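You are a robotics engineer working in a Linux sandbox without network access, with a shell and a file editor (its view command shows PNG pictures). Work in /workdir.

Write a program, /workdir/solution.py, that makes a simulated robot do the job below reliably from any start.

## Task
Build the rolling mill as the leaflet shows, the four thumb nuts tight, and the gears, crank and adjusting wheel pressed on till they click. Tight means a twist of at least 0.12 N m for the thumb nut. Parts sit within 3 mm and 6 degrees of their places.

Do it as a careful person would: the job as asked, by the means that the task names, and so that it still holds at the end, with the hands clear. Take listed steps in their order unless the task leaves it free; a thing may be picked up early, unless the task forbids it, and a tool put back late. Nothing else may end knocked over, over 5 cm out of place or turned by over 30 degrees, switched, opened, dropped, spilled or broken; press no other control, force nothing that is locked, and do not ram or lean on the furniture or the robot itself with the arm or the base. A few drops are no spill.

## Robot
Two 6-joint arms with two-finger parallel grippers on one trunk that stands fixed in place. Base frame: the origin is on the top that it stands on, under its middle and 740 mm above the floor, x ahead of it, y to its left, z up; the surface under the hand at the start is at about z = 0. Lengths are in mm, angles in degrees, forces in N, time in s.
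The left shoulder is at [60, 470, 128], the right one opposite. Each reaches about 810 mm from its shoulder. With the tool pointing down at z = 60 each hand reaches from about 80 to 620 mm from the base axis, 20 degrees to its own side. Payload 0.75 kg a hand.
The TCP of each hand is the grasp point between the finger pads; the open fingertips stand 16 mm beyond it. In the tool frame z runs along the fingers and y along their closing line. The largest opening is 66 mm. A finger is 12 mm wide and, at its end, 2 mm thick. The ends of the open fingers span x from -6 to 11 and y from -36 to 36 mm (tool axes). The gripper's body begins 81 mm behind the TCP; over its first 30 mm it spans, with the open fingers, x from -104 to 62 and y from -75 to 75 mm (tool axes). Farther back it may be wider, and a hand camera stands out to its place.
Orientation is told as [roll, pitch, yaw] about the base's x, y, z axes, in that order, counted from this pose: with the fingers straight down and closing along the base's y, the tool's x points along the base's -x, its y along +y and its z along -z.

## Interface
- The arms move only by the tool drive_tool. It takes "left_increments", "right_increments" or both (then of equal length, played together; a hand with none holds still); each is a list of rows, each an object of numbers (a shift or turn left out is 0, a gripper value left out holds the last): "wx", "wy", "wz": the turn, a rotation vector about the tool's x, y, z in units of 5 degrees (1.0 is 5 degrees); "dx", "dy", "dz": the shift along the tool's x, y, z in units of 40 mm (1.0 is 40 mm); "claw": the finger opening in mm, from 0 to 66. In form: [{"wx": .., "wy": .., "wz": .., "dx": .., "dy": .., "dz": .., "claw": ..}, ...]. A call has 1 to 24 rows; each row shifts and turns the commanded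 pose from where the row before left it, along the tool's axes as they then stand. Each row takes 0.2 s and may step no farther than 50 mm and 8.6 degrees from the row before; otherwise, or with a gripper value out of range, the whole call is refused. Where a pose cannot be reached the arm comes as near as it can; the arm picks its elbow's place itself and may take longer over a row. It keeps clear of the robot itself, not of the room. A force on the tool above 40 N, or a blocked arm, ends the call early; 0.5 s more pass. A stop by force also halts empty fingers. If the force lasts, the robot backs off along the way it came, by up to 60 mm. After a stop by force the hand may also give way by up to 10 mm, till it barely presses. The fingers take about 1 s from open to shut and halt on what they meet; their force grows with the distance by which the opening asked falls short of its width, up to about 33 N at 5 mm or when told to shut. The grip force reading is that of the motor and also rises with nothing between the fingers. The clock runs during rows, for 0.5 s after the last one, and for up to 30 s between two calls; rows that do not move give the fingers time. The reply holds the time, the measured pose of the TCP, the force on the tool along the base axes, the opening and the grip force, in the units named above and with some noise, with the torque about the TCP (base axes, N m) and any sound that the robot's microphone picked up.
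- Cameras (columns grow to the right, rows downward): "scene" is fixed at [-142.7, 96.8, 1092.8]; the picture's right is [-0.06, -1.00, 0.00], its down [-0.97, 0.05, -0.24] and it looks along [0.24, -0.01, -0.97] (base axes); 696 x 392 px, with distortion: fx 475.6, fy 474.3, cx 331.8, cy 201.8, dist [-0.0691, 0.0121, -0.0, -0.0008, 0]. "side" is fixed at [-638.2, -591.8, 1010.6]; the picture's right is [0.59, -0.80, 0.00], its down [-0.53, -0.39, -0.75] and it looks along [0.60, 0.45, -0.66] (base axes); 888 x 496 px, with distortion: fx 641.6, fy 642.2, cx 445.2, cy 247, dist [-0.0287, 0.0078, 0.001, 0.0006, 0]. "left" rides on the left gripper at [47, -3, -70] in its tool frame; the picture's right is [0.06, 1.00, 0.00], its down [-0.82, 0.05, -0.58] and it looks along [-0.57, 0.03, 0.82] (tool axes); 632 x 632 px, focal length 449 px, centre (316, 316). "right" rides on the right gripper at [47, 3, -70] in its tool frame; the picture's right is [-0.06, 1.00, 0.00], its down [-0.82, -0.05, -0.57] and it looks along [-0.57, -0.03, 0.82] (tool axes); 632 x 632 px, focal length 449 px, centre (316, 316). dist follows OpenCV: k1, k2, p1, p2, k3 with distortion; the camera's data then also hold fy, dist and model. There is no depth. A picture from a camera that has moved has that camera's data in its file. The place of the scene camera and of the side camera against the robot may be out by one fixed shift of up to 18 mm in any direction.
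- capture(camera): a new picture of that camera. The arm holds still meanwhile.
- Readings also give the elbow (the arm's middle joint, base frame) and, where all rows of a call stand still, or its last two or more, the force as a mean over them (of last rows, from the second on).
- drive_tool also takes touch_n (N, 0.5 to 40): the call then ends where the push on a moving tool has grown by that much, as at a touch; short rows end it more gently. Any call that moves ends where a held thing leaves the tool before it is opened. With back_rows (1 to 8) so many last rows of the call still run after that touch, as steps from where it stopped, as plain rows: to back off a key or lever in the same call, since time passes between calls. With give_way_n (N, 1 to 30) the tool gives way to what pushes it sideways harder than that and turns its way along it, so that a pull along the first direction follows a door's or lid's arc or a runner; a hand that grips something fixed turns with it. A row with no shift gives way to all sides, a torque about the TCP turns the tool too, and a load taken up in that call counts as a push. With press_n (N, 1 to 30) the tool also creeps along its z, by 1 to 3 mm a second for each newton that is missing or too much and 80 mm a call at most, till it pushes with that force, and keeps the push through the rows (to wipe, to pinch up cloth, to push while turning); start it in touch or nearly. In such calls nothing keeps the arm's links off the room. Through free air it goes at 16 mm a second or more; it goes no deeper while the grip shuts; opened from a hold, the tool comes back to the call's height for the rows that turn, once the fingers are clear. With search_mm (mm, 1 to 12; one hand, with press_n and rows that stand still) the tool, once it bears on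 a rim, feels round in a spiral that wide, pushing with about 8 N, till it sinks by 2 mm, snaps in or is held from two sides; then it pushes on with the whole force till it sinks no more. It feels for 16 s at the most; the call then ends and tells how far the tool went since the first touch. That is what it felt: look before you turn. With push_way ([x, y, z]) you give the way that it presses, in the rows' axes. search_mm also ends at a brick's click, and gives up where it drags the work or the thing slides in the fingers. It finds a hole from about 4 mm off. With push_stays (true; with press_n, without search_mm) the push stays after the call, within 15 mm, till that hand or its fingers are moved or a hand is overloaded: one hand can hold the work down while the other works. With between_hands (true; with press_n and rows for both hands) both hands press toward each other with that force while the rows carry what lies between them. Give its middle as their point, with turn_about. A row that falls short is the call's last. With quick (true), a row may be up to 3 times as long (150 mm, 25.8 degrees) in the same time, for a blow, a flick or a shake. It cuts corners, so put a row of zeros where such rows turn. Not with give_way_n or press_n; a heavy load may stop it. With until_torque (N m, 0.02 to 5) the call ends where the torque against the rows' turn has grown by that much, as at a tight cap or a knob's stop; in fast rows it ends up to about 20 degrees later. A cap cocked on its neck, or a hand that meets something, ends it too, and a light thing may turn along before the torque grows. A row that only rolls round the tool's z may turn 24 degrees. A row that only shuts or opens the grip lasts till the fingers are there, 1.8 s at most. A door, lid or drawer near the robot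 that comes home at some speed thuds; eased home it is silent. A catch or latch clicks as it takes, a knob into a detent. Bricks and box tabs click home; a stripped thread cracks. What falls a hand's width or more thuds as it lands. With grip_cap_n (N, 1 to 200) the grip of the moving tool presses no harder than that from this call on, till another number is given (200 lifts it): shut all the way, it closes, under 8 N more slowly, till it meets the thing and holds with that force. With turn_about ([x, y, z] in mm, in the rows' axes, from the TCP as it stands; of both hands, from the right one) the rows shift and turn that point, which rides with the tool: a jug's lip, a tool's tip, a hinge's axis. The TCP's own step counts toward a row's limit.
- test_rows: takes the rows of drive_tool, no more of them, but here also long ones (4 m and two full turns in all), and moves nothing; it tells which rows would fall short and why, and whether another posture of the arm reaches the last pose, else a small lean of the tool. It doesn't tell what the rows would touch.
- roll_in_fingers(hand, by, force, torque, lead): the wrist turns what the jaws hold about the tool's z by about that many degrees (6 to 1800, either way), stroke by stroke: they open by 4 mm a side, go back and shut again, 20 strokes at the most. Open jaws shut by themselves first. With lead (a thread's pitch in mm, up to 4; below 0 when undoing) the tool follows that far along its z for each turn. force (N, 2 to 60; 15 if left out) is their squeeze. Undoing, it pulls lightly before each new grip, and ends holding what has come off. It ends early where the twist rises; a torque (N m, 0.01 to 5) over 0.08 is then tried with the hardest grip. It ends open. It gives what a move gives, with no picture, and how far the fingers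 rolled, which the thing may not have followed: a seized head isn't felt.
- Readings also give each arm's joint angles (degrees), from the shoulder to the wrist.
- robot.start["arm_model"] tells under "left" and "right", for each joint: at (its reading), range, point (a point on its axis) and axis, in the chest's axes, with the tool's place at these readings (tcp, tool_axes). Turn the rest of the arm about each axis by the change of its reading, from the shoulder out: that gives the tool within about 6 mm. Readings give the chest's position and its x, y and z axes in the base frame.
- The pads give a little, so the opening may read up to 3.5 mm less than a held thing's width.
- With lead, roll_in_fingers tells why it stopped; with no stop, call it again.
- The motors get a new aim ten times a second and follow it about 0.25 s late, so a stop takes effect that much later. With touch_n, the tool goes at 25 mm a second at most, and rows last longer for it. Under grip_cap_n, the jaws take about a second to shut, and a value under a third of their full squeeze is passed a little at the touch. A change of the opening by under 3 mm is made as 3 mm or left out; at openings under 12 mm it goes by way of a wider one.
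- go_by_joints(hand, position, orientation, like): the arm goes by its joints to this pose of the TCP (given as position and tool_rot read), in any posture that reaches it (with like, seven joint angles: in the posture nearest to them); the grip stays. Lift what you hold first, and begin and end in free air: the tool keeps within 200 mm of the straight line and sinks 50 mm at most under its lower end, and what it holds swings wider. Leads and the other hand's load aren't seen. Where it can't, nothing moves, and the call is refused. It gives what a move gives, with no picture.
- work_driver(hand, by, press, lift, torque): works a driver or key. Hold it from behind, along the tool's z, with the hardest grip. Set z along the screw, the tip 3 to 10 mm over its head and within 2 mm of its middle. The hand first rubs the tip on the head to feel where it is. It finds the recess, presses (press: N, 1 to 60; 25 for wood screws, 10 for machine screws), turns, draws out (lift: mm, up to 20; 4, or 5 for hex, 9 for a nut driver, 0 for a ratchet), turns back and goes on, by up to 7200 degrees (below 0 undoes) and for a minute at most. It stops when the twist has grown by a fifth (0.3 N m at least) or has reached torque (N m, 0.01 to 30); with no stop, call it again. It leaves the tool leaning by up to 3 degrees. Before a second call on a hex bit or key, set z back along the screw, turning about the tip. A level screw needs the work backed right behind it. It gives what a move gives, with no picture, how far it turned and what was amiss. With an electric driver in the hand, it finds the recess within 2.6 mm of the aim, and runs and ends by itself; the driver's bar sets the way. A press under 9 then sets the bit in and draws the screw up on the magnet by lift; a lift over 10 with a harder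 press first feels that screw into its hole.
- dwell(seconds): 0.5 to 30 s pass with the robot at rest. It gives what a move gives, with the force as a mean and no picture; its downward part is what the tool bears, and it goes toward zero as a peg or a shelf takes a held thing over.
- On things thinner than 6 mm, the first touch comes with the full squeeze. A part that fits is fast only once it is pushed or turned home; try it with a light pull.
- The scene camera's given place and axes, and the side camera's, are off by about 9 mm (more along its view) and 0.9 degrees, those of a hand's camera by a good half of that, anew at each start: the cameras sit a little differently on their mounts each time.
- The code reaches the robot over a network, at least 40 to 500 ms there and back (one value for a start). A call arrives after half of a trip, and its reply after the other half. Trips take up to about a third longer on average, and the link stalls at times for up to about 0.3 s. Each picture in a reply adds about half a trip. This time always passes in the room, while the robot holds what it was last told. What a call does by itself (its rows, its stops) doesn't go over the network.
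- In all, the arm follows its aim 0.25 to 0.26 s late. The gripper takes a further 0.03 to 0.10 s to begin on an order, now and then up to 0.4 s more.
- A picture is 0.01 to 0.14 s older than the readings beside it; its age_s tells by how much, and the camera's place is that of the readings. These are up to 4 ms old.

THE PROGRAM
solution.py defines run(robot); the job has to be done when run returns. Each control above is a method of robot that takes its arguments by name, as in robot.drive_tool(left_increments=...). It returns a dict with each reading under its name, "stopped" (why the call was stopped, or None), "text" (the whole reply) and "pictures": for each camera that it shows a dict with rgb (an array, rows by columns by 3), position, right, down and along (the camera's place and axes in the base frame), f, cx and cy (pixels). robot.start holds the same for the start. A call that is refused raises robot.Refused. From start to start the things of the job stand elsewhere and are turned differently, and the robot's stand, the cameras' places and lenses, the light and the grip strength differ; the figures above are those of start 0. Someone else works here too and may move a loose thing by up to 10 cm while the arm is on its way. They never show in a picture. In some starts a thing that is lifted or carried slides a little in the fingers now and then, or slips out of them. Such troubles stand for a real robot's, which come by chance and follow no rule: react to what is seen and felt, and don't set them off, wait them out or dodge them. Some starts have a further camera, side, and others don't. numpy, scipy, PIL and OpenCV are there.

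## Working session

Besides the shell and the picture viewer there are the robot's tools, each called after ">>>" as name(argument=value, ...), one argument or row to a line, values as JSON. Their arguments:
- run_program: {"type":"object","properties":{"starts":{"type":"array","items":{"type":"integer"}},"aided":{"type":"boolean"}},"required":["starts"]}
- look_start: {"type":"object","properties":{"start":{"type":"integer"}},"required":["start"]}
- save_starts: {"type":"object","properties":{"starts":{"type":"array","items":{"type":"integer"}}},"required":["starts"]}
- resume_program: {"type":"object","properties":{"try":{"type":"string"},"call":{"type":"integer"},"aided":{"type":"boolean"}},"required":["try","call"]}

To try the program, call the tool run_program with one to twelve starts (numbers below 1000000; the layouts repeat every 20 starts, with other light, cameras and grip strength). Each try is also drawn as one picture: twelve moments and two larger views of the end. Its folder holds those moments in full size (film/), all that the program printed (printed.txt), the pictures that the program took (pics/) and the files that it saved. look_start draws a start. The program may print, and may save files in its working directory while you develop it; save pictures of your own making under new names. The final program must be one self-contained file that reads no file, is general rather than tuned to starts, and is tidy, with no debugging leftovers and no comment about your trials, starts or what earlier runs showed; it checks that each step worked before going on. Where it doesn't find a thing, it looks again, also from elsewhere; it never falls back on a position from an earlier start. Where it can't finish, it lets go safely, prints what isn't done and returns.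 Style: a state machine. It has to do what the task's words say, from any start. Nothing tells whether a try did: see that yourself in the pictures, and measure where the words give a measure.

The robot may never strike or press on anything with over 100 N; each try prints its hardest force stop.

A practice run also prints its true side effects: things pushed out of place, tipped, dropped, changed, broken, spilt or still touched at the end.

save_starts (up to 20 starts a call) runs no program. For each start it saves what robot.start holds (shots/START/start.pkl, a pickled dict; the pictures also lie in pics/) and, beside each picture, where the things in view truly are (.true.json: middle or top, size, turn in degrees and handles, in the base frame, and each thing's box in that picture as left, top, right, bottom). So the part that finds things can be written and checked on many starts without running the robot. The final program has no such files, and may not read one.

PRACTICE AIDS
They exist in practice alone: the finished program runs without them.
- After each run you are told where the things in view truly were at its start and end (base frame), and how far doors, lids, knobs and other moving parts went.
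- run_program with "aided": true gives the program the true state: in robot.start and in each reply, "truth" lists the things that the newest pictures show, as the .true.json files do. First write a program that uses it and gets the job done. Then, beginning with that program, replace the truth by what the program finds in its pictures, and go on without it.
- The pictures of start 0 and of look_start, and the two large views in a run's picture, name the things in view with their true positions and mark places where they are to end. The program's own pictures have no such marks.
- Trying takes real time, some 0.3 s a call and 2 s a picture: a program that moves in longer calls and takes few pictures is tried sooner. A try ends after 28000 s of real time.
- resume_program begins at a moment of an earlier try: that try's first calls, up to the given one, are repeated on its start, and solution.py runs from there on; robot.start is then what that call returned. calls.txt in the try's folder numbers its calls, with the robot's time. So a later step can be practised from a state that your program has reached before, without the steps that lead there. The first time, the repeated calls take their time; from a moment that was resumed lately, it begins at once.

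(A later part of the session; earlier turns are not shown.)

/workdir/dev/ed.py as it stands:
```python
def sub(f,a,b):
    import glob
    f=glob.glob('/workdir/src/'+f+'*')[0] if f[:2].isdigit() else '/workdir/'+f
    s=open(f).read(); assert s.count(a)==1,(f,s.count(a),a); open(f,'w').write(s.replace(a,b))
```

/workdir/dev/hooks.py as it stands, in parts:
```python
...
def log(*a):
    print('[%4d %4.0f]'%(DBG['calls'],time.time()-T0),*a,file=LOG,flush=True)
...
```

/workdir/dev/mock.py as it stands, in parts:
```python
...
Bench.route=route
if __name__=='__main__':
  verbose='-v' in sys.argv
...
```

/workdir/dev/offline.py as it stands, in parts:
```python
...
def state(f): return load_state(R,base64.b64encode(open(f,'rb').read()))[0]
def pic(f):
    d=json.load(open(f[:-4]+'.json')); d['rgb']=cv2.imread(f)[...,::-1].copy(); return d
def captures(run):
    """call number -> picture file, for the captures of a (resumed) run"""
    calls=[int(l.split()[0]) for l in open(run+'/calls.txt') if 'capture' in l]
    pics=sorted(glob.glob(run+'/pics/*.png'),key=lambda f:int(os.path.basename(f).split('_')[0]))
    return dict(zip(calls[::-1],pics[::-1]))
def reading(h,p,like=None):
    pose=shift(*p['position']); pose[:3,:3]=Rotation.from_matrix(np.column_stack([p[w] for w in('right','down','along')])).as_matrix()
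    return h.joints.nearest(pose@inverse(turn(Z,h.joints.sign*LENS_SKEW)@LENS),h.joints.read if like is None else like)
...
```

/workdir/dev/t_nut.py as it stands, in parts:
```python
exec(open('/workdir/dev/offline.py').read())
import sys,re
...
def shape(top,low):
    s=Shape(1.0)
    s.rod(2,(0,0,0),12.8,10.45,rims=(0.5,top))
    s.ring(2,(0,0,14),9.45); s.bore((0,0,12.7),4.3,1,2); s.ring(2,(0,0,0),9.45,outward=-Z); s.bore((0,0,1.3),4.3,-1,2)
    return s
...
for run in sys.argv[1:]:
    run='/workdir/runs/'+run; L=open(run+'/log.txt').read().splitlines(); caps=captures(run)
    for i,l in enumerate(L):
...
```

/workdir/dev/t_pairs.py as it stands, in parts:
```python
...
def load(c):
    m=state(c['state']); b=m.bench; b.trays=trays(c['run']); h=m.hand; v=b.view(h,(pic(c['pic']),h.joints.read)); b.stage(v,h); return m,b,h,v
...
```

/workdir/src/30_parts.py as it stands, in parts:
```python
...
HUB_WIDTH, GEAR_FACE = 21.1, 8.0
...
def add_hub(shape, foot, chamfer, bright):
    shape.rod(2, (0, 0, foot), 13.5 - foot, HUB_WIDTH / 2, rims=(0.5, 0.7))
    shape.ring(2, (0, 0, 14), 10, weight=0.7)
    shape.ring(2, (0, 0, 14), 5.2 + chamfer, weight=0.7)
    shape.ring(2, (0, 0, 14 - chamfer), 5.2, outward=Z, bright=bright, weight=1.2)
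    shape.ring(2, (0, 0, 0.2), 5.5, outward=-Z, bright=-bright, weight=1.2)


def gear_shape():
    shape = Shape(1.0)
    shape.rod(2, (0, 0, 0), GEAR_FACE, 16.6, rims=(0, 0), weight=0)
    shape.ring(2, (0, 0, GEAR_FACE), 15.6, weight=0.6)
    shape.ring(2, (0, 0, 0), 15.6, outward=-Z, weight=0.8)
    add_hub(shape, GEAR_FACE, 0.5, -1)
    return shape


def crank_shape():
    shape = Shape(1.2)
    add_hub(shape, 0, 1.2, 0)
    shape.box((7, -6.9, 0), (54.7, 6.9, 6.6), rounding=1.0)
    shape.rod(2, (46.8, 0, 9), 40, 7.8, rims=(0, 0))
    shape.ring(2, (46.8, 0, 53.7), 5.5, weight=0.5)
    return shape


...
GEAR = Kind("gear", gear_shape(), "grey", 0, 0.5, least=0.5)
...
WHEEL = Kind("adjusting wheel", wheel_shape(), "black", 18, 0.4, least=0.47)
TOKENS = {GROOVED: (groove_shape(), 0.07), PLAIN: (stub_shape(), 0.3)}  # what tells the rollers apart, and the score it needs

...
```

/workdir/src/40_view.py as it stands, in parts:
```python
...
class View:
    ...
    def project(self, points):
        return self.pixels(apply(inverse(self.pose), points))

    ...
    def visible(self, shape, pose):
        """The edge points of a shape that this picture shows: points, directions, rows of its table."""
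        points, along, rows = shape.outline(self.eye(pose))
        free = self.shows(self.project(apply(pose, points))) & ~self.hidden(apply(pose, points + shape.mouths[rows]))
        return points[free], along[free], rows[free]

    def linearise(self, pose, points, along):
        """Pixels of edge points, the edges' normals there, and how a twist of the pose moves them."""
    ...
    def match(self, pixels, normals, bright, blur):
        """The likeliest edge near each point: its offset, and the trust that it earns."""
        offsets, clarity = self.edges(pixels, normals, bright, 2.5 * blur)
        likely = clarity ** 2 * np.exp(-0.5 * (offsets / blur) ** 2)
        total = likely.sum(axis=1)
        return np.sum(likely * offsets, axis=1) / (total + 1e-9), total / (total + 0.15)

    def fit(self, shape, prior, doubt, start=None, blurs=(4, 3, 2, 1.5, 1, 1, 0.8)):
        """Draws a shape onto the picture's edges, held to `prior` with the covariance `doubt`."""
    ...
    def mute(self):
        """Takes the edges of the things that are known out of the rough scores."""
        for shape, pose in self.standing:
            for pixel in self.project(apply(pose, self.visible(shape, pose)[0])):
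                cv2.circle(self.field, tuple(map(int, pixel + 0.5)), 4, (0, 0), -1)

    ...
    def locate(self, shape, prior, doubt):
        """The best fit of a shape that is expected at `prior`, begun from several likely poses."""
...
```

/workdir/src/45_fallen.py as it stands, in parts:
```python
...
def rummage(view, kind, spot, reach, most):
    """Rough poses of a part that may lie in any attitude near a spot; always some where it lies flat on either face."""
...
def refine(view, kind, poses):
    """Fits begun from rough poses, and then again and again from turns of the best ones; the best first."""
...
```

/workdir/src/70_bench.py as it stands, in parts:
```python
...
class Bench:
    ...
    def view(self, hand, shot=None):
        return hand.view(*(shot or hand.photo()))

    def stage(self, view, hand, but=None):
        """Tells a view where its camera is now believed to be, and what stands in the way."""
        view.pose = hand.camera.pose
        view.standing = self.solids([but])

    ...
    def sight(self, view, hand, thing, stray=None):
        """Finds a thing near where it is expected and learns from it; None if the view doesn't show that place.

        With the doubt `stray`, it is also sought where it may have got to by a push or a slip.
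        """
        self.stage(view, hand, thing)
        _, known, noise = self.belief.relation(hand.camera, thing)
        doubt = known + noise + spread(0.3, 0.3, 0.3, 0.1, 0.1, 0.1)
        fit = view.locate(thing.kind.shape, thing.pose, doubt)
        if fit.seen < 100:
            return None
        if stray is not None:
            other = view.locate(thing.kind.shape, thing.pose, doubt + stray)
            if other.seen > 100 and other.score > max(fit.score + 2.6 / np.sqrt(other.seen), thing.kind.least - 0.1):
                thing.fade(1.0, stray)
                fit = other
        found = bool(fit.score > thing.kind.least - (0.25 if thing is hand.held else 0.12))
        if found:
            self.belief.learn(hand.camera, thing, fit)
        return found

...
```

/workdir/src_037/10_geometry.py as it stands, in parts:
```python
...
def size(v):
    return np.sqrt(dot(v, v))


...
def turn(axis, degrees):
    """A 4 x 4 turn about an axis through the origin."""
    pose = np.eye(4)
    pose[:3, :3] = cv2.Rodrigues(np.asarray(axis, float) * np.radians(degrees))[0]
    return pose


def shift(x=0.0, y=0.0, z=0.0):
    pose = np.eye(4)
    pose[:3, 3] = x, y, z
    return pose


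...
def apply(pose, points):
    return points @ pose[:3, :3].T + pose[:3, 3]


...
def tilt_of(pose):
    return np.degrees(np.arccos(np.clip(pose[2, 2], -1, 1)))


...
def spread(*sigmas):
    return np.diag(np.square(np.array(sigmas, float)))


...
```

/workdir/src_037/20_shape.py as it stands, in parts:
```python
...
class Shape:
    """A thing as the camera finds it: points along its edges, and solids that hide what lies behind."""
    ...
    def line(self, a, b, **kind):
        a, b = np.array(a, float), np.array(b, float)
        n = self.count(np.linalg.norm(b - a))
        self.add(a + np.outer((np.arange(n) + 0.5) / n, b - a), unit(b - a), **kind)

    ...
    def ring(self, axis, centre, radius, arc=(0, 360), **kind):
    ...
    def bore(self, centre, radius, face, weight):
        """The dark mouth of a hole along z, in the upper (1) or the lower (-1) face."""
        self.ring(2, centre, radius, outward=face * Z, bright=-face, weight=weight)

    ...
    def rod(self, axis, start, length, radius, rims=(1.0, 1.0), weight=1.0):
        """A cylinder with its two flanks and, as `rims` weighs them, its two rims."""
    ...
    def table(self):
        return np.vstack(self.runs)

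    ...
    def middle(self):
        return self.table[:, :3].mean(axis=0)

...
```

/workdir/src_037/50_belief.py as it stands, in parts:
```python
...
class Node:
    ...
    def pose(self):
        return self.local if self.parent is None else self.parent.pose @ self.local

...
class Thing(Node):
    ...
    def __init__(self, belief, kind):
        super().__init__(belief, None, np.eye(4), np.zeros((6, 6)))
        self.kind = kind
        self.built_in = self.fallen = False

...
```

```bash
cd /workdir; cat > /tmp/crop.py <<'EOF'
exec(open('/workdir/dev/offline.py').read())
import sys
flush_view=lambda:None; log=lambda *a:None
num=lambda l:int(l[1:5]) if l[:1]=='[' and l[1:5].strip().isdigit() else -1
def view_at(run,n,width=None):
    run='/workdir/runs/'+run; caps=captures(run); L=open(run+'/log.txt').read().splitlines()
    sts=[f for f in sorted(glob.glob(run+'/s*.bin')) if int(os.path.basename(f)[1:5])<=n]
    m=state(sts[-1]); DBG['m']=m; b=m.bench
    trav=[(num(l),l.split()[l.split().index('travel')+1],np.array(l.split('q [')[1].strip(']').split(),float)) for l in L if ' travel ' in l]
    _,s,q=[t for t in trav if t[0]<n][-1]; h=b.hands['left' if s=='l' else 'right']
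    gr=[float(l.split('->')[1].split()[0]) for l in L if '   grip ' in l and num(l)<n]
    h.width=width or h.width
    p=pic(caps[n]); v=h.view(p,reading(h,p,q)); b.stage(v,h); return m,v
def tile(v,shape,pose,r=70,k=3):
    c=v.project(apply(pose,shape.middle[None]))[0].astype(int)
    im=np.pad((255*(v.rgb/255.)**.7).astype(np.uint8),((200,200),(200,200),(0,0)))[c[1]-r+200:c[1]+r+200,c[0]-r+200:c[0]+r+200]
    im=cv2.resize(im,None,fx=k,fy=k,interpolation=cv2.INTER_CUBIC); raw=im.copy()
    P,A,rows=v.visible(shape,pose)
    if len(P):
        px,n,_,_=v.linearise(pose,P,A); t=v.match(px,n,shape.table[rows,13],.8)[1]
        for u,w in zip(px,t):
            q=(u-c+r+.5)*k-.5; cv2.circle(im,(int(q[0]),int(q[1])),1,(0,255,0) if w>.5 else (255,0,255),-1)
    return np.vstack([raw[::-1,::-1],im[::-1,::-1]])[...,::-1]
if __name__=='__main__' and len(sys.argv)<2:
    T=shift(278.5,-374.5,14)@turn(Y,180); out=[]
    for n,w in ((39,47),(48,47),(55,66),(59,41)):
        m,v=view_at('039_start122',n,w)
        v.standing=[(s,p) for s,p in v.standing if size(p[:3,3]-T[:3,3])>10]
        f=v.locate(GEAR.shape,T,spread(4,4,1,1,1,1)); print(n,f.score,f.seen,f.pose[:3,3],tilt_of(f.pose))
        P,A,rows=v.visible(GEAR.shape,f.pose); px,nn,_,_=v.linearise(f.pose,P,A); t=v.match(px,nn,GEAR.shape.table[rows,13],.8)[1]; r=GEAR.shape.table[rows,12]
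        print({int(k):(int((r==k).sum()),round(float(t[r==k].mean()),2)) for k in np.unique(r)})
        out.append(tile(v,GEAR.shape,f.pose,75,3))
    cv2.imwrite('/tmp/m1.png',np.hstack(out))
EOF
OMP_NUM_THREADS=1 python3 /tmp/crop.py; sed -n 1,84p src/20_shape.py
```

```text
39 0.735203492445324 267.76614304243606 [ 276.68 -376.69   14.78] 179.7022807598864
{4: (32, 0.68), 5: (32, 0.64), 6: (32, 0.74), 7: (32, 0.65), 30: (12, 0.83), 31: (12, 0.83), 32: (12, 0.83), 33: (12, 0.85)}
48 0.4709817524916685 356.10644896552645 [ 277.9  -376.26   13.04] 179.22909498518294
{4: (32, 0.3), 5: (32, 0.45), 6: (32, 0.27), 7: (32, 0.39), 30: (12, 0.86), 31: (12, 0.77), 32: (12, 0.53), 33: (12, 0.63)}
55 0.42077471030798475 439.0984204946886 [ 278.51 -372.89   14.3 ] 179.358216431652
{4: (32, 0.21), 5: (32, 0.26), 6: (32, 0.23), 7: (32, 0.23), 30: (12, 0.85), 31: (12, 0.77), 32: (12, 0.71), 33: (12, 0.7)}
59 0.33328980504038697 625.7653041765593 [ 278.84 -373.62   13.7 ] 178.18834394111113
{4: (32, 0.22), 5: (32, 0.24), 6: (32, 0.17), 7: (32, 0.2), 30: (12, 0.74), 31: (12, 0.8), 32: (12, 0.32), 33: (12, 0.34)}
# ---------------------------------------------------------------- shapes

class Shape:
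    """A thing as the camera finds it: points along its edges, and solids that hide what lies behind."""

    def __init__(self, spacing=1.5):
        self.spacing = spacing
        self.runs = []
        self.boxes = []
        self.rods = []

    def count(self, length):
        return max(2, int(length / self.spacing))

    def add(self, points, along, outward=(0, 0, 0), radius=0.0, side=0, weight=1.0, bright=0):
        """`bright` is 1 where the edge's left, seen from outside, is the brighter side, and -1 for its right."""
        n = len(points)
        self.runs.append(np.column_stack([
            points, np.broadcast_to(along, (n, 3)), np.broadcast_to(outward, (n, 3)),
            np.tile([radius, side, weight, len(self.runs), bright], (n, 1))]))

    def line(self, a, b, **kind):
        a, b = np.array(a, float), np.array(b, float)
        n = self.count(np.linalg.norm(b - a))
        self.add(a + np.outer((np.arange(n) + 0.5) / n, b - a), unit(b - a), **kind)

    def loop(self, corners, **kind):
        for a, b in zip(corners, corners[1:] + corners[:1]):
            self.line(a, b, **kind)

    def ring(self, axis, centre, radius, arc=(0, 360), **kind):
        u, v = np.eye(3)[(axis + 1) % 3], np.eye(3)[(axis + 2) % 3]
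        pieces = max(1, round((arc[1] - arc[0]) / 90))
        ends = np.radians(np.linspace(*arc, pieces + 1))
        for first, last in zip(ends, ends[1:]):
            n = self.count(1.3 * radius * (last - first)) + 1
            angle = (first + (last - first) * (np.arange(n) + 0.5) / n)[:, None]
            self.add(centre + radius * (np.cos(angle) * u + np.sin(angle) * v),
                     np.cos(angle) * v - np.sin(angle) * u, **kind)

    def bore(self, centre, radius, face, weight):
        """The dark mouth of a hole along z, in the upper (1) or the lower (-1) face."""
        self.ring(2, centre, radius, outward=face * Z, bright=-face, weight=weight)

    def solid(self, low, high, inset=0.3):
        self.boxes.append((np.array(low, float) + inset, np.array(high, float) - inset))

    def box(self, low, high, rounding=0.0, foot=0.5, weight=1.0):
        """A block with its twelve edges; `foot` weighs those that it stands on."""
        self.solid(low, high, 0.3 + 0.35 * rounding)
        core = np.array([np.add(low, rounding), np.subtract(high, rounding)])
        for axis, first, second in itertools.product(range(3), (0, 1), (0, 1)):
            ends, outward = core.copy(), np.zeros(3)
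            for other, end in (((axis + 1) % 3, first), ((axis + 2) % 3, second)):
                ends[:, other] = core[end, other]
                outward[other] = 2 * end - 1
            share = foot if outward[2] < 0 else 1.0
            if share:
                self.line(*ends, outward=unit(outward), radius=rounding, weight=weight * share)

    def rod(self, axis, start, length, radius, rims=(1.0, 1.0), weight=1.0):
        """A cylinder with its two flanks and, as `rims` weighs them, its two rims."""
        start = np.array(start, float)
        end = start + length * np.eye(3)[axis]
        self.rods.append((axis, start, length, radius))
        for side in (-1, 1) if weight else ():
            self.line(start, end, radius=radius, side=side, weight=weight)
        for centre, share in zip((start, end), rims):
            if share:
                self.ring(axis, centre, radius, weight=share)

    def table(self):
        return np.vstack(self.runs)

    def core(self):
        """A few points spread through the thing's body."""
        edges = self.table[::len(self.table) // 60, :3]
        points = np.vstack([edges.mean(axis=0) + share * (edges - edges.mean(axis=0)) for share in (0.8, 0.45)])
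        points = points[self.distance(points) < 0]
        return points[::len(points) // 20]
```

View /tmp/m1.png

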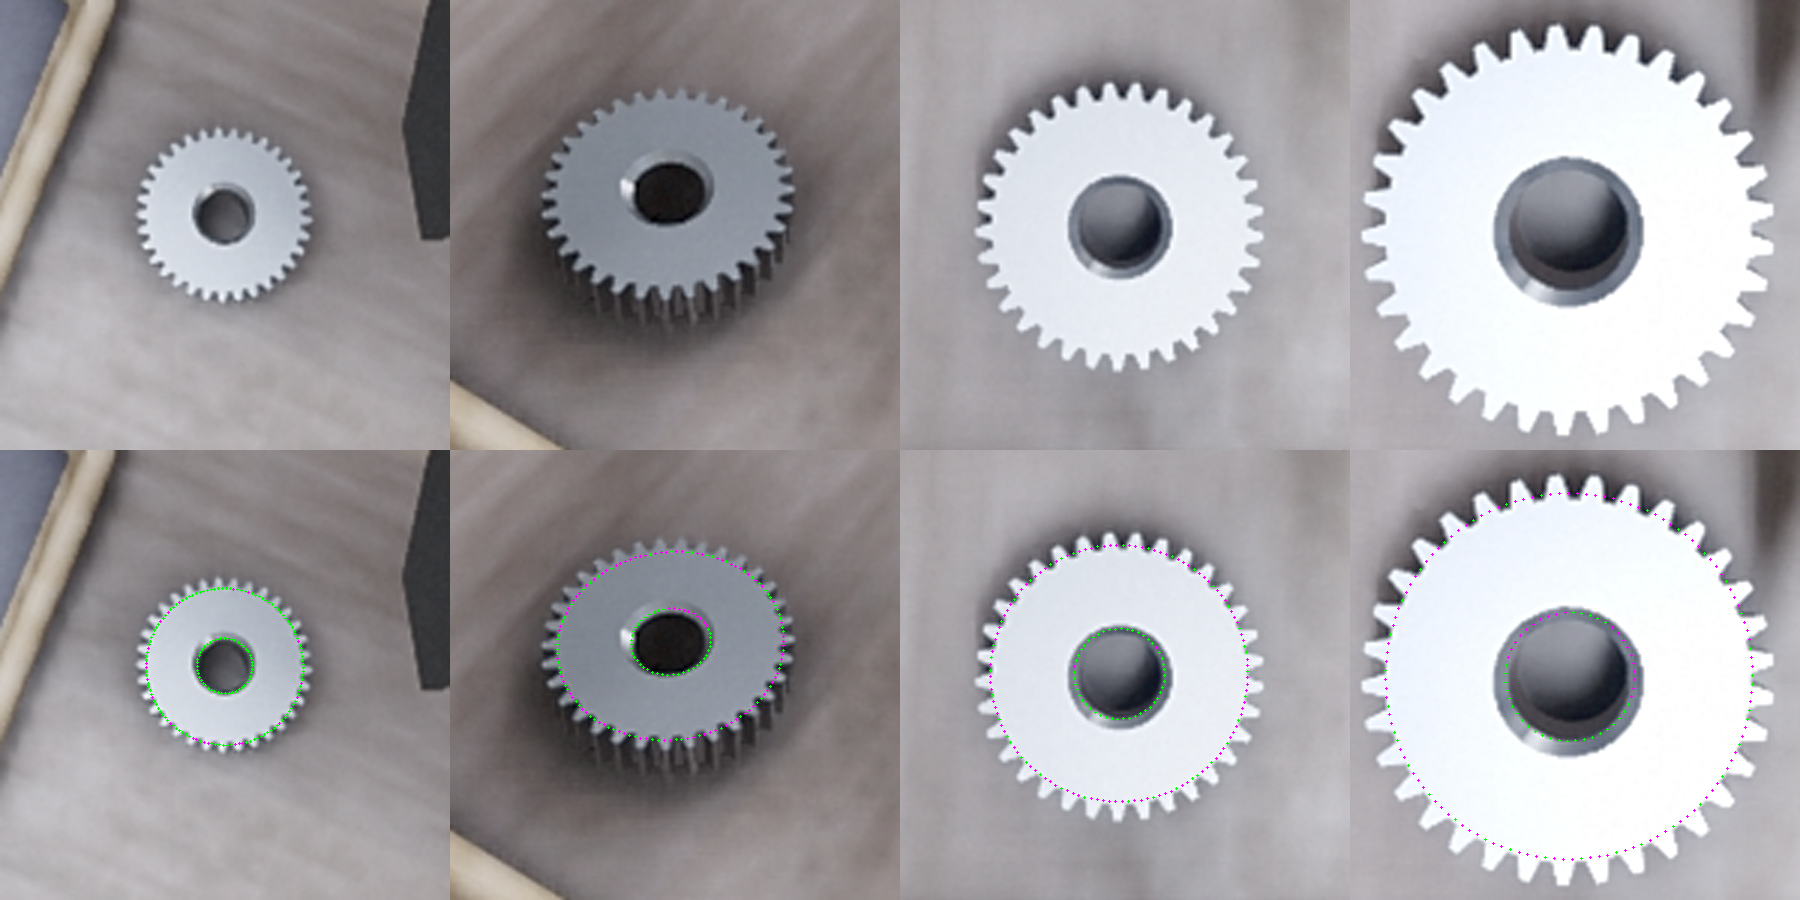

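```bash
cd /workdir; cat > /tmp/crop2.py <<'EOF'
src=open('/tmp/crop.py').read().split("if __name__")[0]; exec(src)
def showing(run,point,lo,hi,most=6):
    caps=captures('/workdir/runs/'+run); out=[]
    for n in sorted(caps):
        if lo<=n<=hi:
            d=json.load(open(caps[n][:-4]+'.json')); r=np.array(point)-d['position']; z=r@d['along']; u=np.array([r@d['right'],r@d['down']])/z*d['f']+[d['cx'],d['cy']]
            if z>0 and np.all(u>40) and np.all(u<590): out.append((n,round(z),u.round()))
    return out
if __name__=='__main__':
    for run,pt,lo,hi in (('039_start122',(328,-445,16),262,400),('039_start131',(322,-452,16),150,300),('039_start127',(282,-338,20),36,300),('039_start124',(266,-301,20),38,60)):
        print(run,[(n,z) for n,z,u in showing(run,pt,lo,hi)])
EOF
OMP_NUM_THREADS=1 python3 /tmp/crop2.py; grep "examine\|hyp" runs/039_start124/log.txt | head -8 | cut -c1-150;  grep "examine\|hyp\|EXAM" runs/039_start131/log.txt | sed -n 14,40p | cut -c1-170; grep "examine\|hyp\|EXAM" runs/039_start127/log.txt | head -20 | cut -c1-170
```

```text
039_start122 [(267, 261), (269, 297), (275, 277), (277, 245), (282, 262), (288, 252), (290, 260), (292, 181), (297, 371), (303, 296), (305, 259), (311, 454), (319, 368), (333, 313)]
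039_start131 [(154, 256), (156, 274), (163, 281), (170, 285), (172, 257), (176, 264), (178, 285), (185, 303), (192, 268), (200, 408), (203, 335), (208, 306), (215, 297), (222, 269), (229, 295)]
039_start127 [(40, 307), (42, 247), (44, 187), (49, 224), (51, 176), (53, 160), (56, 220), (58, 166), (60, 145), (62, 258), (64, 220), (66, 170), (68, 154), (71, 184), (73, 190), (75, 191), (78, 276), (80, 338), (86, 254), (92, 281), (104, 436), (111, 300), (118, 294), (125, 261), (134, 543), (136, 575), (144, 585), (151, 558), (158, 591), (167, 252), (169, 238), (171, 176), (176, 221), (178, 162), (180, 149), (183, 210), (185, 163), (187, 148), (189, 259), (191, 329), (193, 344), (199, 266), (206, 245), (208, 187), (213, 236), (215, 176), (219, 257), (221, 243), (223, 198), (245, 597), (252, 560), (262, 571), (269, 558), (276, 595)]
039_start124 [(41, 254), (43, 169), (45, 181), (47, 197), (50, 181), (54, 130)]
[  41  232]   examine adjusting wheel at [ 286. -317.   37.] tilt 167 head 11
[  47  303]    hyp m449 0.62/609 0.52/870 0.50/826 0.54/803 at [ 288. -317.   38.] tilt 170 head -171
[  47  303]    hyp m-18 0.42/812 0.41/1128 0.43/1041 0.42/1009 at [ 289. -325.    0.] tilt 15 head -162
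[  47  303]    hyp m-334 0.35/547 0.29/724 0.35/838 0.23/757 at [ 278. -328.   26.] tilt 127 head -115
[  65  395]   examine adjusting wheel at [ 283. -323.   36.] tilt 162 head 163
[  71  500]    hyp m466 0.63/640 0.49/852 0.53/811 0.58/765 at [ 283. -322.   37.] tilt 161 head -66
[  71  500]    hyp m-443 0.45/828 0.28/1109 0.30/1087 0.23/1050 at [ 285. -330.    5.] tilt 9 head 151
[  71  500]    hyp m-457 0.38/576 0.26/734 0.29/847 0.20/825 at [ 275. -339.   32.] tilt 134 head 17
[ 128  731]    hyp m-626 0.38/551 0.27/822 0.28/647 0.25/705 at [ 258. -417.   10.] tilt 16 head -126 TRUE off [ 1. -3.  3.] tilt 180
[ 128  731]   EXAMINED gear admitted
[ 154  817]   examine gear at [ 284. -290.   18.] tilt 86 head -90 TRUE off [-38. 162.   2.] tilt 90
[ 160  894]    hyp m64 0.51/683 0.55/285 0.29/385 at [ 263. -267.   33.] tilt 115 head -131 TRUE off [144. -95.  20.] tilt 0
[ 160  894]    hyp m-235 0.34/539 0.26/421 0.29/511 at [ 281. -260.   29.] tilt 75 head 90 TRUE off [162. -88.  16.] tilt 0
[ 160  894]    hyp m-393 0.53/197 0.18/617 0.13/612 0.43/521 at [ 286. -282.   28.] tilt 85 head -88 TRUE off [-36. 170.  12.] tilt 90
[ 160  894]   EXAMINED gear refused
[ 160  894]   examine gear at [ 286. -299.   36.] tilt 86 head -89 TRUE off [-36. 153.  20.] tilt 90
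[ 167  977]    hyp m-69 0.52/481 0.23/414 0.20/409 0.50/572 at [ 289. -301.   35.] tilt 90 head 91 TRUE off [-33. 151.  19.] tilt 90
[ 167  977]    hyp m-69 0.49/717 0.30/436 0.30/476 at [ 277. -265.   37.] tilt 74 head 178 TRUE off [158. -93.  24.] tilt 0
[ 167  977]   EXAMINED gear refused
[ 167  977]   examine gear at [ 224. -355.   27.] tilt 96 head 44 TRUE off [-98.  97.  11.] tilt 90
[ 174 1058]    hyp m-18 0.55/468 0.23/410 0.48/439 0.37/496 at [ 220. -351.   12.] tilt 97 head -173 TRUE off [-102.  101.   -4.] tilt 90
[ 174 1058]    hyp m-95 0.49/468 0.28/390 0.41/428 0.32/539 at [ 231. -352.   15.] tilt 93 head -19 TRUE off [-91. 100.  -1.] tilt 90
[ 174 1058]    hyp m-269 0.50/607 0.23/521 0.14/526 at [ 195. -355.   23.] tilt 77 head -176 TRUE off [-127.   97.    7.] tilt 90
[ 174 1058]   EXAMINED gear refused
[ 176 1087]   examine gear at [ 286. -274.   30.] tilt 95 head 2 TRUE off [-36. 178.  14.] tilt 90
[ 182 1163]    hyp m20 0.58/480 0.39/597 0.36/539 0.32/385 at [ 275. -260.   39.] tilt 98 head 119 TRUE off [156. -88.  26.] tilt 0
[ 182 1163]    hyp m-39 0.65/433 0.34/500 0.33/449 0.31/538 at [ 279. -262.   41.] tilt 78 head -33 TRUE off [160. -90.  28.] tilt 0
[ 182 1163]    hyp m-55 0.43/306 0.29/395 0.29/389 0.53/529 at [ 286. -265.   22.] tilt 89 head 93 TRUE off [167. -93.   9.] tilt 0
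[ 182 1163]   EXAMINED gear refused
[ 182 1163]   examine gear at [ 192. -286.   10.] tilt 103 head -96 TRUE off [  73. -114.   -3.] tilt 0
[ 189 1255]    hyp m-42 0.61/302 0.23/305 0.12/279 0.46/438 at [ 192. -289.    9.] tilt 107 head 84 TRUE off [  73. -117.   -4.] tilt 0
[ 189 1255]    hyp m-126 0.50/365 0.22/410 0.15/372 0.47/598 at [ 195. -274.   37.] tilt 106 head 94 TRUE off [  76. -102.   24.] tilt 0
[ 189 1255]    hyp m-396 0.29/432 0.21/471 0.28/459 0.26/544 at [ 189. -289.   30.] tilt 89 head -80 TRUE off [  70. -117.   17.] tilt 0
[ 189 1255]   EXAMINED gear refused
[ 189 1255]   examine gear at [ 290. -311.   24.] tilt 93 head 94 TRUE off [-32. 141.   8.] tilt 90
[  40  185]   examine gear at [ 193. -279.   11.] tilt 103 head -97 TRUE off [-89.  59.  -9.] tilt 180
[  46  284]    hyp m-117 0.63/195 0.17/286 0.16/289 0.38/460 at [ 194. -282.    9.] tilt 107 head -95 TRUE off [-88.  56. -11.] tilt 180
[  46  284]    hyp m-472 0.54/299 0.10/620 0.09/628 0.45/606 at [ 203. -289.   29.] tilt 72 head -87 TRUE off [-79.  49.   9.] tilt 180
[  46  284]    hyp m-520 0.04/159 0.05/413 0.03/306 0.06/232 at [ 188. -284.   12.] tilt 95 head -11 TRUE off [-94.  54.  -8.] tilt 180
[  46  284]   EXAMINED gear refused
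[  46  284]   examine gear at [ 273. -268.   41.] tilt 88 head -88 TRUE off [-9. 70. 21.] tilt 180
[  53  358]    hyp m-105 0.50/345 0.37/423 0.36/433 0.31/523 at [ 261. -268.   43.] tilt 81 head 91 TRUE off [-21.  70.  23.] tilt 180
[  53  358]    hyp m-163 0.33/303 0.39/489 0.34/510 0.28/339 at [ 258. -263.   36.] tilt 94 head 113 TRUE off [-24.  75.  16.] tilt 180
[  53  358]    hyp m-663 0.07/334 0.10/384 0.10/514 0.25/560 at [ 269. -257.   42.] tilt 85 head -178 TRUE off [-13.  81.  22.] tilt 180
[  53  358]   EXAMINED gear refused
[  53  358]   examine gear at [ 271. -261.   28.] tilt 79 head -89 TRUE off [-11.  77.   8.] tilt 180
[  60  448]    hyp m52 0.35/248 0.49/598 0.58/595 0.16/392 at [ 256. -266.   47.] tilt 113 head -90 TRUE off [-26.  72.  27.] tilt 180
[  60  448]    hyp m-54 0.52/336 0.38/354 0.34/355 0.33/521 at [ 259. -264.   33.] tilt 80 head 93 TRUE off [-23.  74.  13.] tilt 180
[  60  448]    hyp m-123 0.45/347 0.28/442 0.42/431 0.30/573 at [ 262. -271.   41.] tilt 80 head 136 TRUE off [-20.  67.  21.] tilt 180
[  60  448]   EXAMINED gear refused
[  62  483]   examine gear at [ 282. -266.   35.] tilt 98 head 1 TRUE off [-0. 72. 15.] tilt 180
[  68  587]    hyp m-116 0.69/284 0.43/445 0.28/431 0.18/546 at [ 262. -261.   44.] tilt 77 head -90 TRUE off [-20.  77.  24.] tilt 180
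[  68  587]    hyp m-129 0.71/293 0.29/441 0.36/450 0.21/545 at [ 256. -270.   46.] tilt 84 head 29 TRUE off [-26.  68.  26.] tilt 180
[  68  587]    hyp m-134 0.59/212 0.32/420 0.34/411 0.27/515 at [ 261. -268.   42.] tilt 89 head 78 TRUE off [-21.  70.  22.] tilt 180
[  68  587]   EXAMINED gear refused
```

```bash
cd /workdir; cat > /tmp/crop3.py <<'EOF'
src=open('/tmp/crop2.py').read().split("if __name__=='__main__':\n    for run")[0]; exec(src)
rows=[]
for run,pt,ns in (('039_start122',(328,-445,16),(267,277,292,305,282)),('039_start131',(322,-452,16),(154,156,172,176,192)),('039_start127',(282,-338,20),(40,44,53,60,71)),('039_start124',(288,-317,25),(41,43,45,47,54))):
    caps=captures('/workdir/runs/'+run); row=[]
    for n in ns:
        _,z,u=showing(run,pt,n,n)[0]; r=int(449*38/z); im=np.pad(cv2.imread(caps[n]),((300,300),(300,300),(0,0))); c=u.astype(int)+300
        im=cv2.resize((255*(im[c[1]-r:c[1]+r,c[0]-r:c[0]+r]/255.)**.6).astype(np.uint8),(360,360),interpolation=cv2.INTER_CUBIC)[::-1,::-1].copy()
        cv2.putText(im,'%d z%d'%(n,z),(5,20),0,.6,(0,255,255),2); row.append(im)
    rows.append(np.hstack(row))
cv2.imwrite('/tmp/m1.png',np.vstack(rows))
EOF
OMP_NUM_THREADS=1 python3 /tmp/crop3.py
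```

```text
(no output)
```

View /tmp/m1.png

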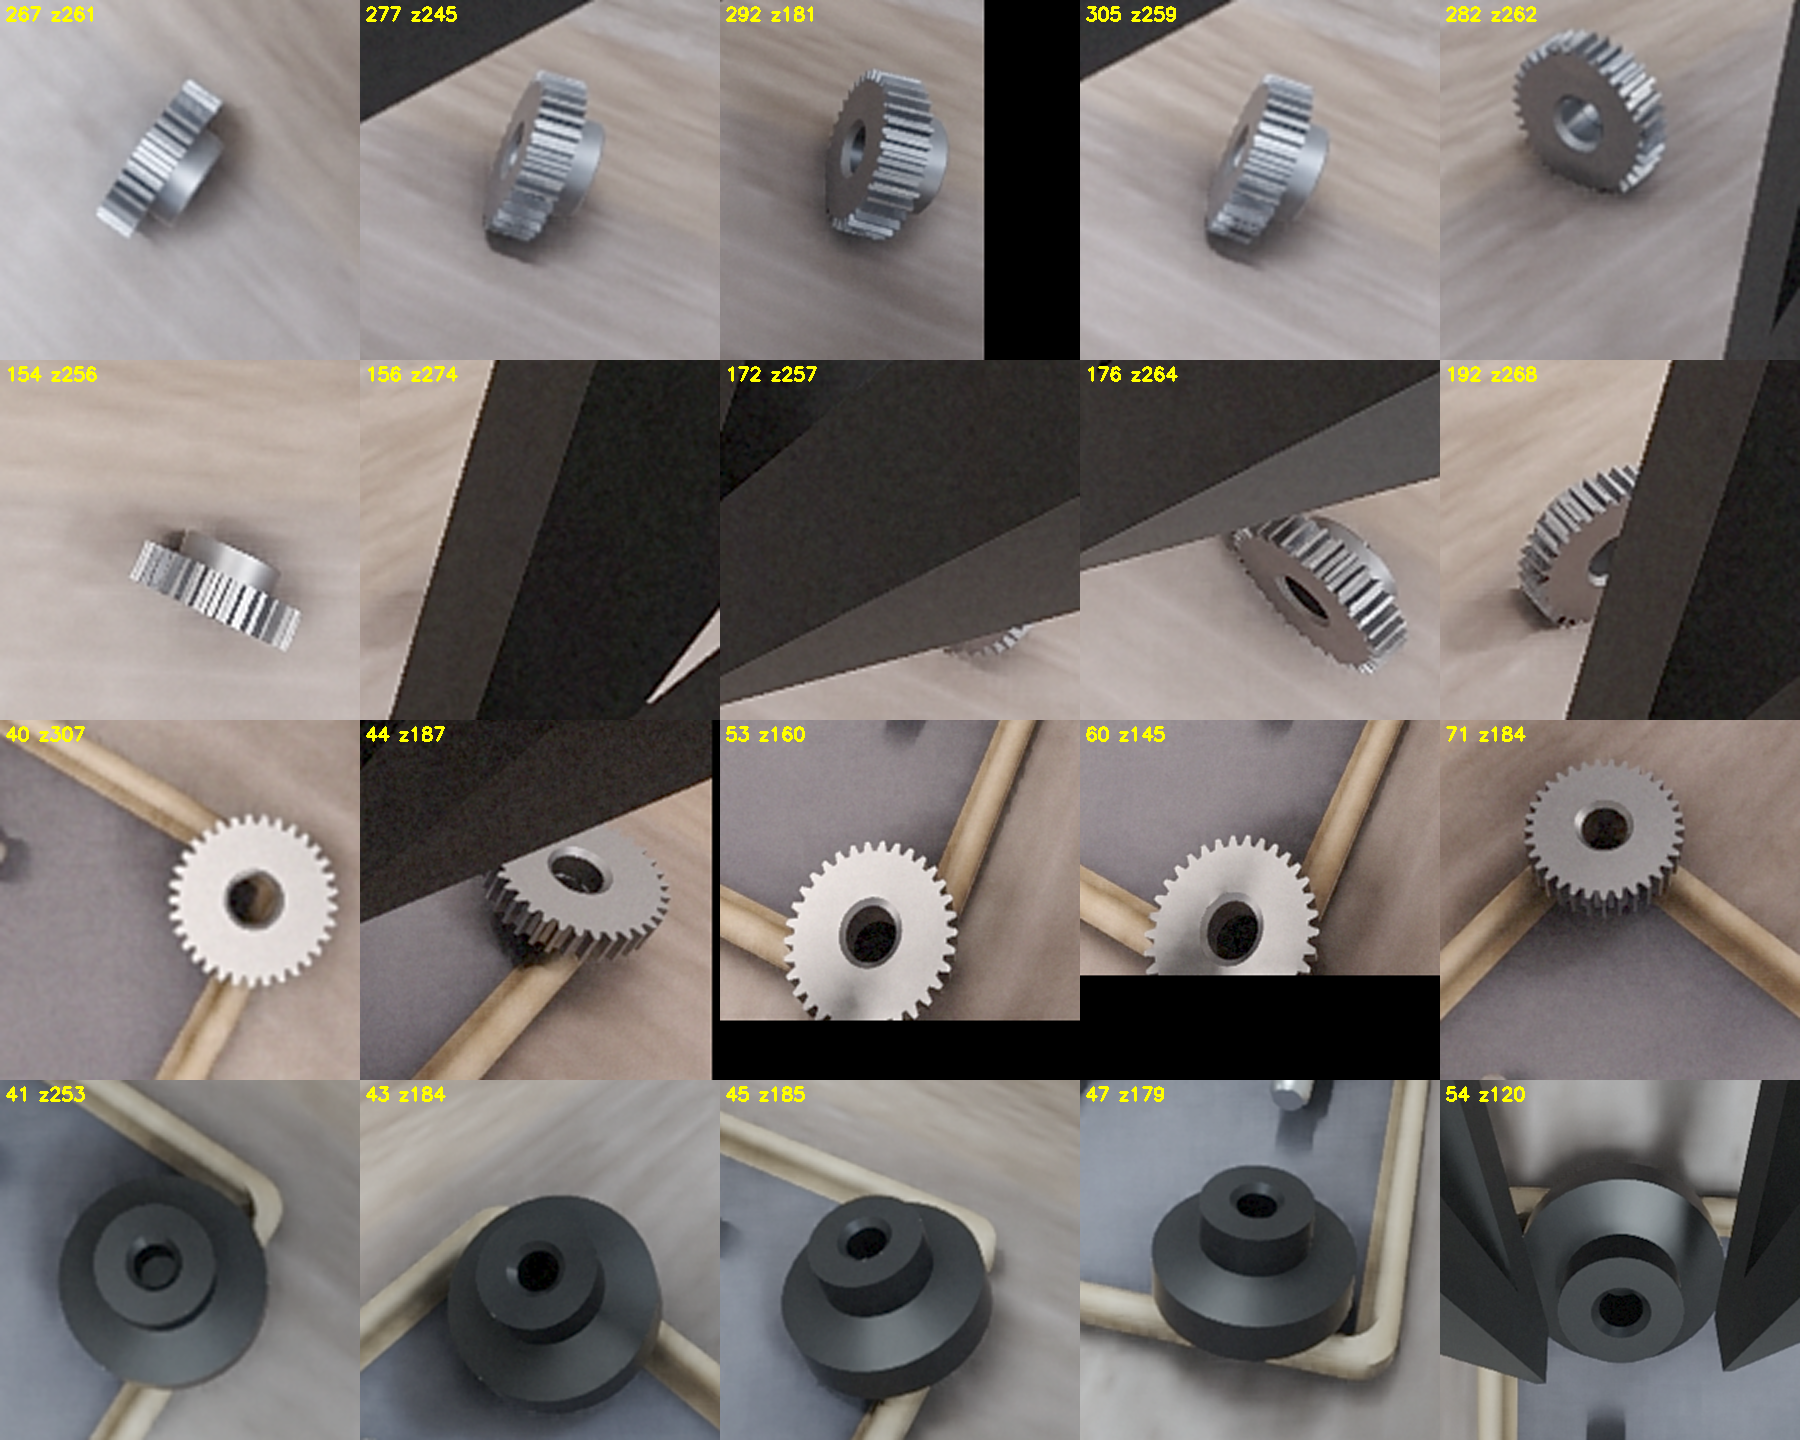

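```bash
cd /workdir; cp -r src src_039; cat > /tmp/e4.py <<'EOF'
exec(open('/workdir/dev/ed.py').read())
sub('30','''def crank_shape():''','''def tumbled_gear_shape():
    """A gear as it looks from the side or from below.  Its teeth are so fine that a line along them always meets one."""
    shape = Shape(1.0)
    shape.rod(2, (0, 0, 0), GEAR_FACE, 16.9, rims=(0.2, 0.2))
    for way in (turn(Z, angle)[:3, 0] for angle in range(0, 360, 13)):
        shape.line(16.9 * way + Z, 16.9 * way + (GEAR_FACE - 1) * Z, outward=way, weight=0.7)
    shape.ring(2, (0, 0, 0), 15.6, outward=-Z, weight=0.25)
    shape.ring(2, (0, 0, 0), 6.3, outward=-Z, weight=1.5)
    shape.bore((0, 0, 1.1), 5.2, -1, 1.2)
    add_hub(shape, GEAR_FACE, 0.5, -1)
    return shape


def crank_shape():''')
sub('30','''    shape.ring(2, (0, 0, 0.2), 5.5, outward=-Z, bright=-bright, weight=1.2)
''','')
sub('30','''    shape.ring(2, (0, 0, 0), 15.6, outward=-Z, weight=0.8)
''','')
sub('30','''    add_hub(shape, 0, 1.2, 0)
''','''    add_hub(shape, 0, 1.2, 0)
    shape.ring(2, (0, 0, 0.2), 5.5, outward=-Z, weight=1.2)
''')
sub('30','''TOKENS = {''','''GUISES = {GEAR: dataclasses.replace(GEAR, shape=tumbled_gear_shape())}  # kinds that look different when fallen over
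TOKENS = {''')
sub('50','''        self.kind = kind
''','''        self.kind, self.looks = kind, kind.shape
''')
sub('70','fit = view.locate(thing.kind.shape, thing.pose, doubt)','fit = view.locate(thing.looks, thing.pose, doubt)')
sub('70','other = view.locate(thing.kind.shape, thing.pose, doubt + stray)','other = view.locate(thing.looks, thing.pose, doubt + stray)')
EOF
python3 /tmp/e4.py; cat > /tmp/t7.py <<'EOF'
src=open('/tmp/crop2.py').read().split("if __name__=='__main__':\n    for run")[0]; exec(src)
G=GUISES[GEAR]
def runs(v,shape,f):
    P,A,rows=v.visible(shape,f.pose); px,nn,_,_=v.linearise(f.pose,P,A); t=v.match(px,nn,shape.table[rows,13],.8)[1]; r=shape.table[rows,12]
    return {int(k):(int((r==k).sum()),round(float(t[r==k].mean()),2)) for k in np.unique(r)}
out=[]
for run,pt,ns in (('039_start122',(328,-440,17),(267,277,292,282)),('039_start131',(322,-452,17),(154,176)),('039_start127',(282,-338,20),(40,53,71)),('039_start122',(278,-375,7),(48,59))):
    for n in ns:
        m,v=view_at(run,n,41 if n==59 else 45); v.standing=[(s,p) for s,p in v.standing if size(p[:3,3]-pt)>15]; v.mute(); t0=time.time()
        fs=refine(v,G,rummage(v,G,np.array(pt,float),24,15))
        if not fs: print(n,'none'); continue
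        f=fs[0]; print(run[-3:],n,'%.2f %.0f m%.0f'%(f.score,f.seen,f.merit),apply(f.pose,7*Z).round(),'tilt %.0f'%tilt_of(f.pose),'%.1fs'%(time.time()-t0),flush=True)
        out.append(tile(v,G.shape,f.pose,int(449*28/size(f.pose[:3,3]-v.pose[:3,3])),3)); out[-1]=cv2.resize(out[-1],(300,600))
out+= [0*out[0]]*(12-len(out)); cv2.imwrite('/tmp/m1.png',np.vstack([np.hstack(out[:6]),np.hstack(out[6:12])]))
EOF
cat > /tmp/t8.py <<'EOF'
src=open('/tmp/crop2.py').read().split("if __name__=='__main__':\n    for run")[0]; exec(src)
def wheel(r,h,b,c):
    s=Shape(1.2)
    s.rod(2,(0,0,0),h,r,rims=(1,0.5)); s.rod(2,(0,0,c),23-c,21.85,rims=(0.7,1)); s.ring(2,(0,0,0),b,outward=-Z); s.bore((0,0,1.2),b-1.2,-1,1.2); return s
vs=[view_at('039_start124',n,w)[1] for n,w in ((41,60),(43,60),(45,60),(47,60),(54,29))]
for v in vs: v.standing=[(s,p) for s,p in v.standing if size(p[:3,3]-[288,-317,38])>15]
T=shift(288,-317,38)@turn(Z,-171)@turn(Y,170); s=wheel(12,8,5,13)
Ts=[]
for v in vs:
    fs=[v.locate(s,shift(288,-317,38)@turn(Z,a)@turn(Y,170),spread(3,3,3,4,4,1)) for a in range(0,360,60)]; f=max(fs,key=lambda f:f.score); Ts.append(f.pose); print(f.score,f.pose[:3,3],tilt_of(f.pose))
def sc(*a):
    s=wheel(*a); return np.mean([v.fit(s,T,spread(2,2,2,2,2,1)).score for v,T in zip(vs,Ts)])
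best=[12,8,5,13]
for rep in range(2):
  for i,vals in ((0,(11.5,11.8,12,12.3,12.6)),(1,(6,7,7.5,8,8.5,9,10)),(2,(4.6,5,5.3,5.6,6)),(3,(12,12.5,13,13.5,14))):
    r=[sc(*(best[:i]+[x]+best[i+1:])) for x in vals]; best[i]=vals[int(np.argmax(r))]; print(i,np.round(r,3),best)
EOF
(OMP_NUM_THREADS=1 python3 /tmp/t8.py > /tmp/o2.txt 2>&1 &); OMP_NUM_THREADS=1 python3 /tmp/t7.py; cat /tmp/o2.txt
```

```text
122 267 0.67 479 m171 [ 330. -438.   21.] tilt 91 6.5s
122 277 0.50 463 m54 [ 330. -438.   16.] tilt 91 6.3s
122 292 0.64 710 m197 [ 329. -438.   17.] tilt 90 5.4s
122 282 0.57 415 m79 [ 326. -433.   20.] tilt 89 5.1s
131 154 0.67 511 m179 [ 320. -449.   19.] tilt 88 5.8s
131 176 0.71 405 m129 [ 320. -449.   16.] tilt 90 3.4s
127 40 0.72 308 m93 [ 281. -335.   25.] tilt 179 3.9s
127 53 0.65 616 m71 [ 283. -335.   23.] tilt 179 3.7s
127 71 0.56 550 m36 [ 282. -335.   23.] tilt 179 3.9s
122 48 0.58 565 m56 [ 277. -375.    8.] tilt 178 4.4s
122 59 0.58 751 m30 [ 279. -373.    7.] tilt 178 4.0s
0.7203562353368013 [ 287.35 -317.69   35.58] 166.54899167724375
0.6555359848477001 [ 287.71 -315.78   35.23] 165.63350119120207
0.7332626761351567 [ 287.82 -316.5    33.44] 165.59577121597692
0.7247166644171031 [ 288.3  -315.86   35.37] 165.29069142245032
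0.5953186531120128 [ 288.17 -313.58   35.61] 165.21805354330465
0 [0.65 0.68 0.69 0.67 0.62] [12, 8, 5, 13]
1 [0.68 0.68 0.68 0.69 0.69 0.7  0.7 ] [12, 10, 5, 13]
2 [0.68 0.7  0.73 0.74 0.7 ] [12, 10, 5.6, 13]
3 [0.71 0.73 0.74 0.74 0.73] [12, 10, 5.6, 13]
0 [0.71 0.74 0.74 0.71 0.65] [11.8, 10, 5.6, 13]
1 [0.71 0.71 0.71 0.72 0.72 0.73 0.74] [11.8, 10, 5.6, 13]
2 [0.68 0.71 0.73 0.74 0.7 ] [11.8, 10, 5.6, 13]
3 [0.71 0.73 0.74 0.74 0.73] [11.8, 10, 5.6, 13]
```

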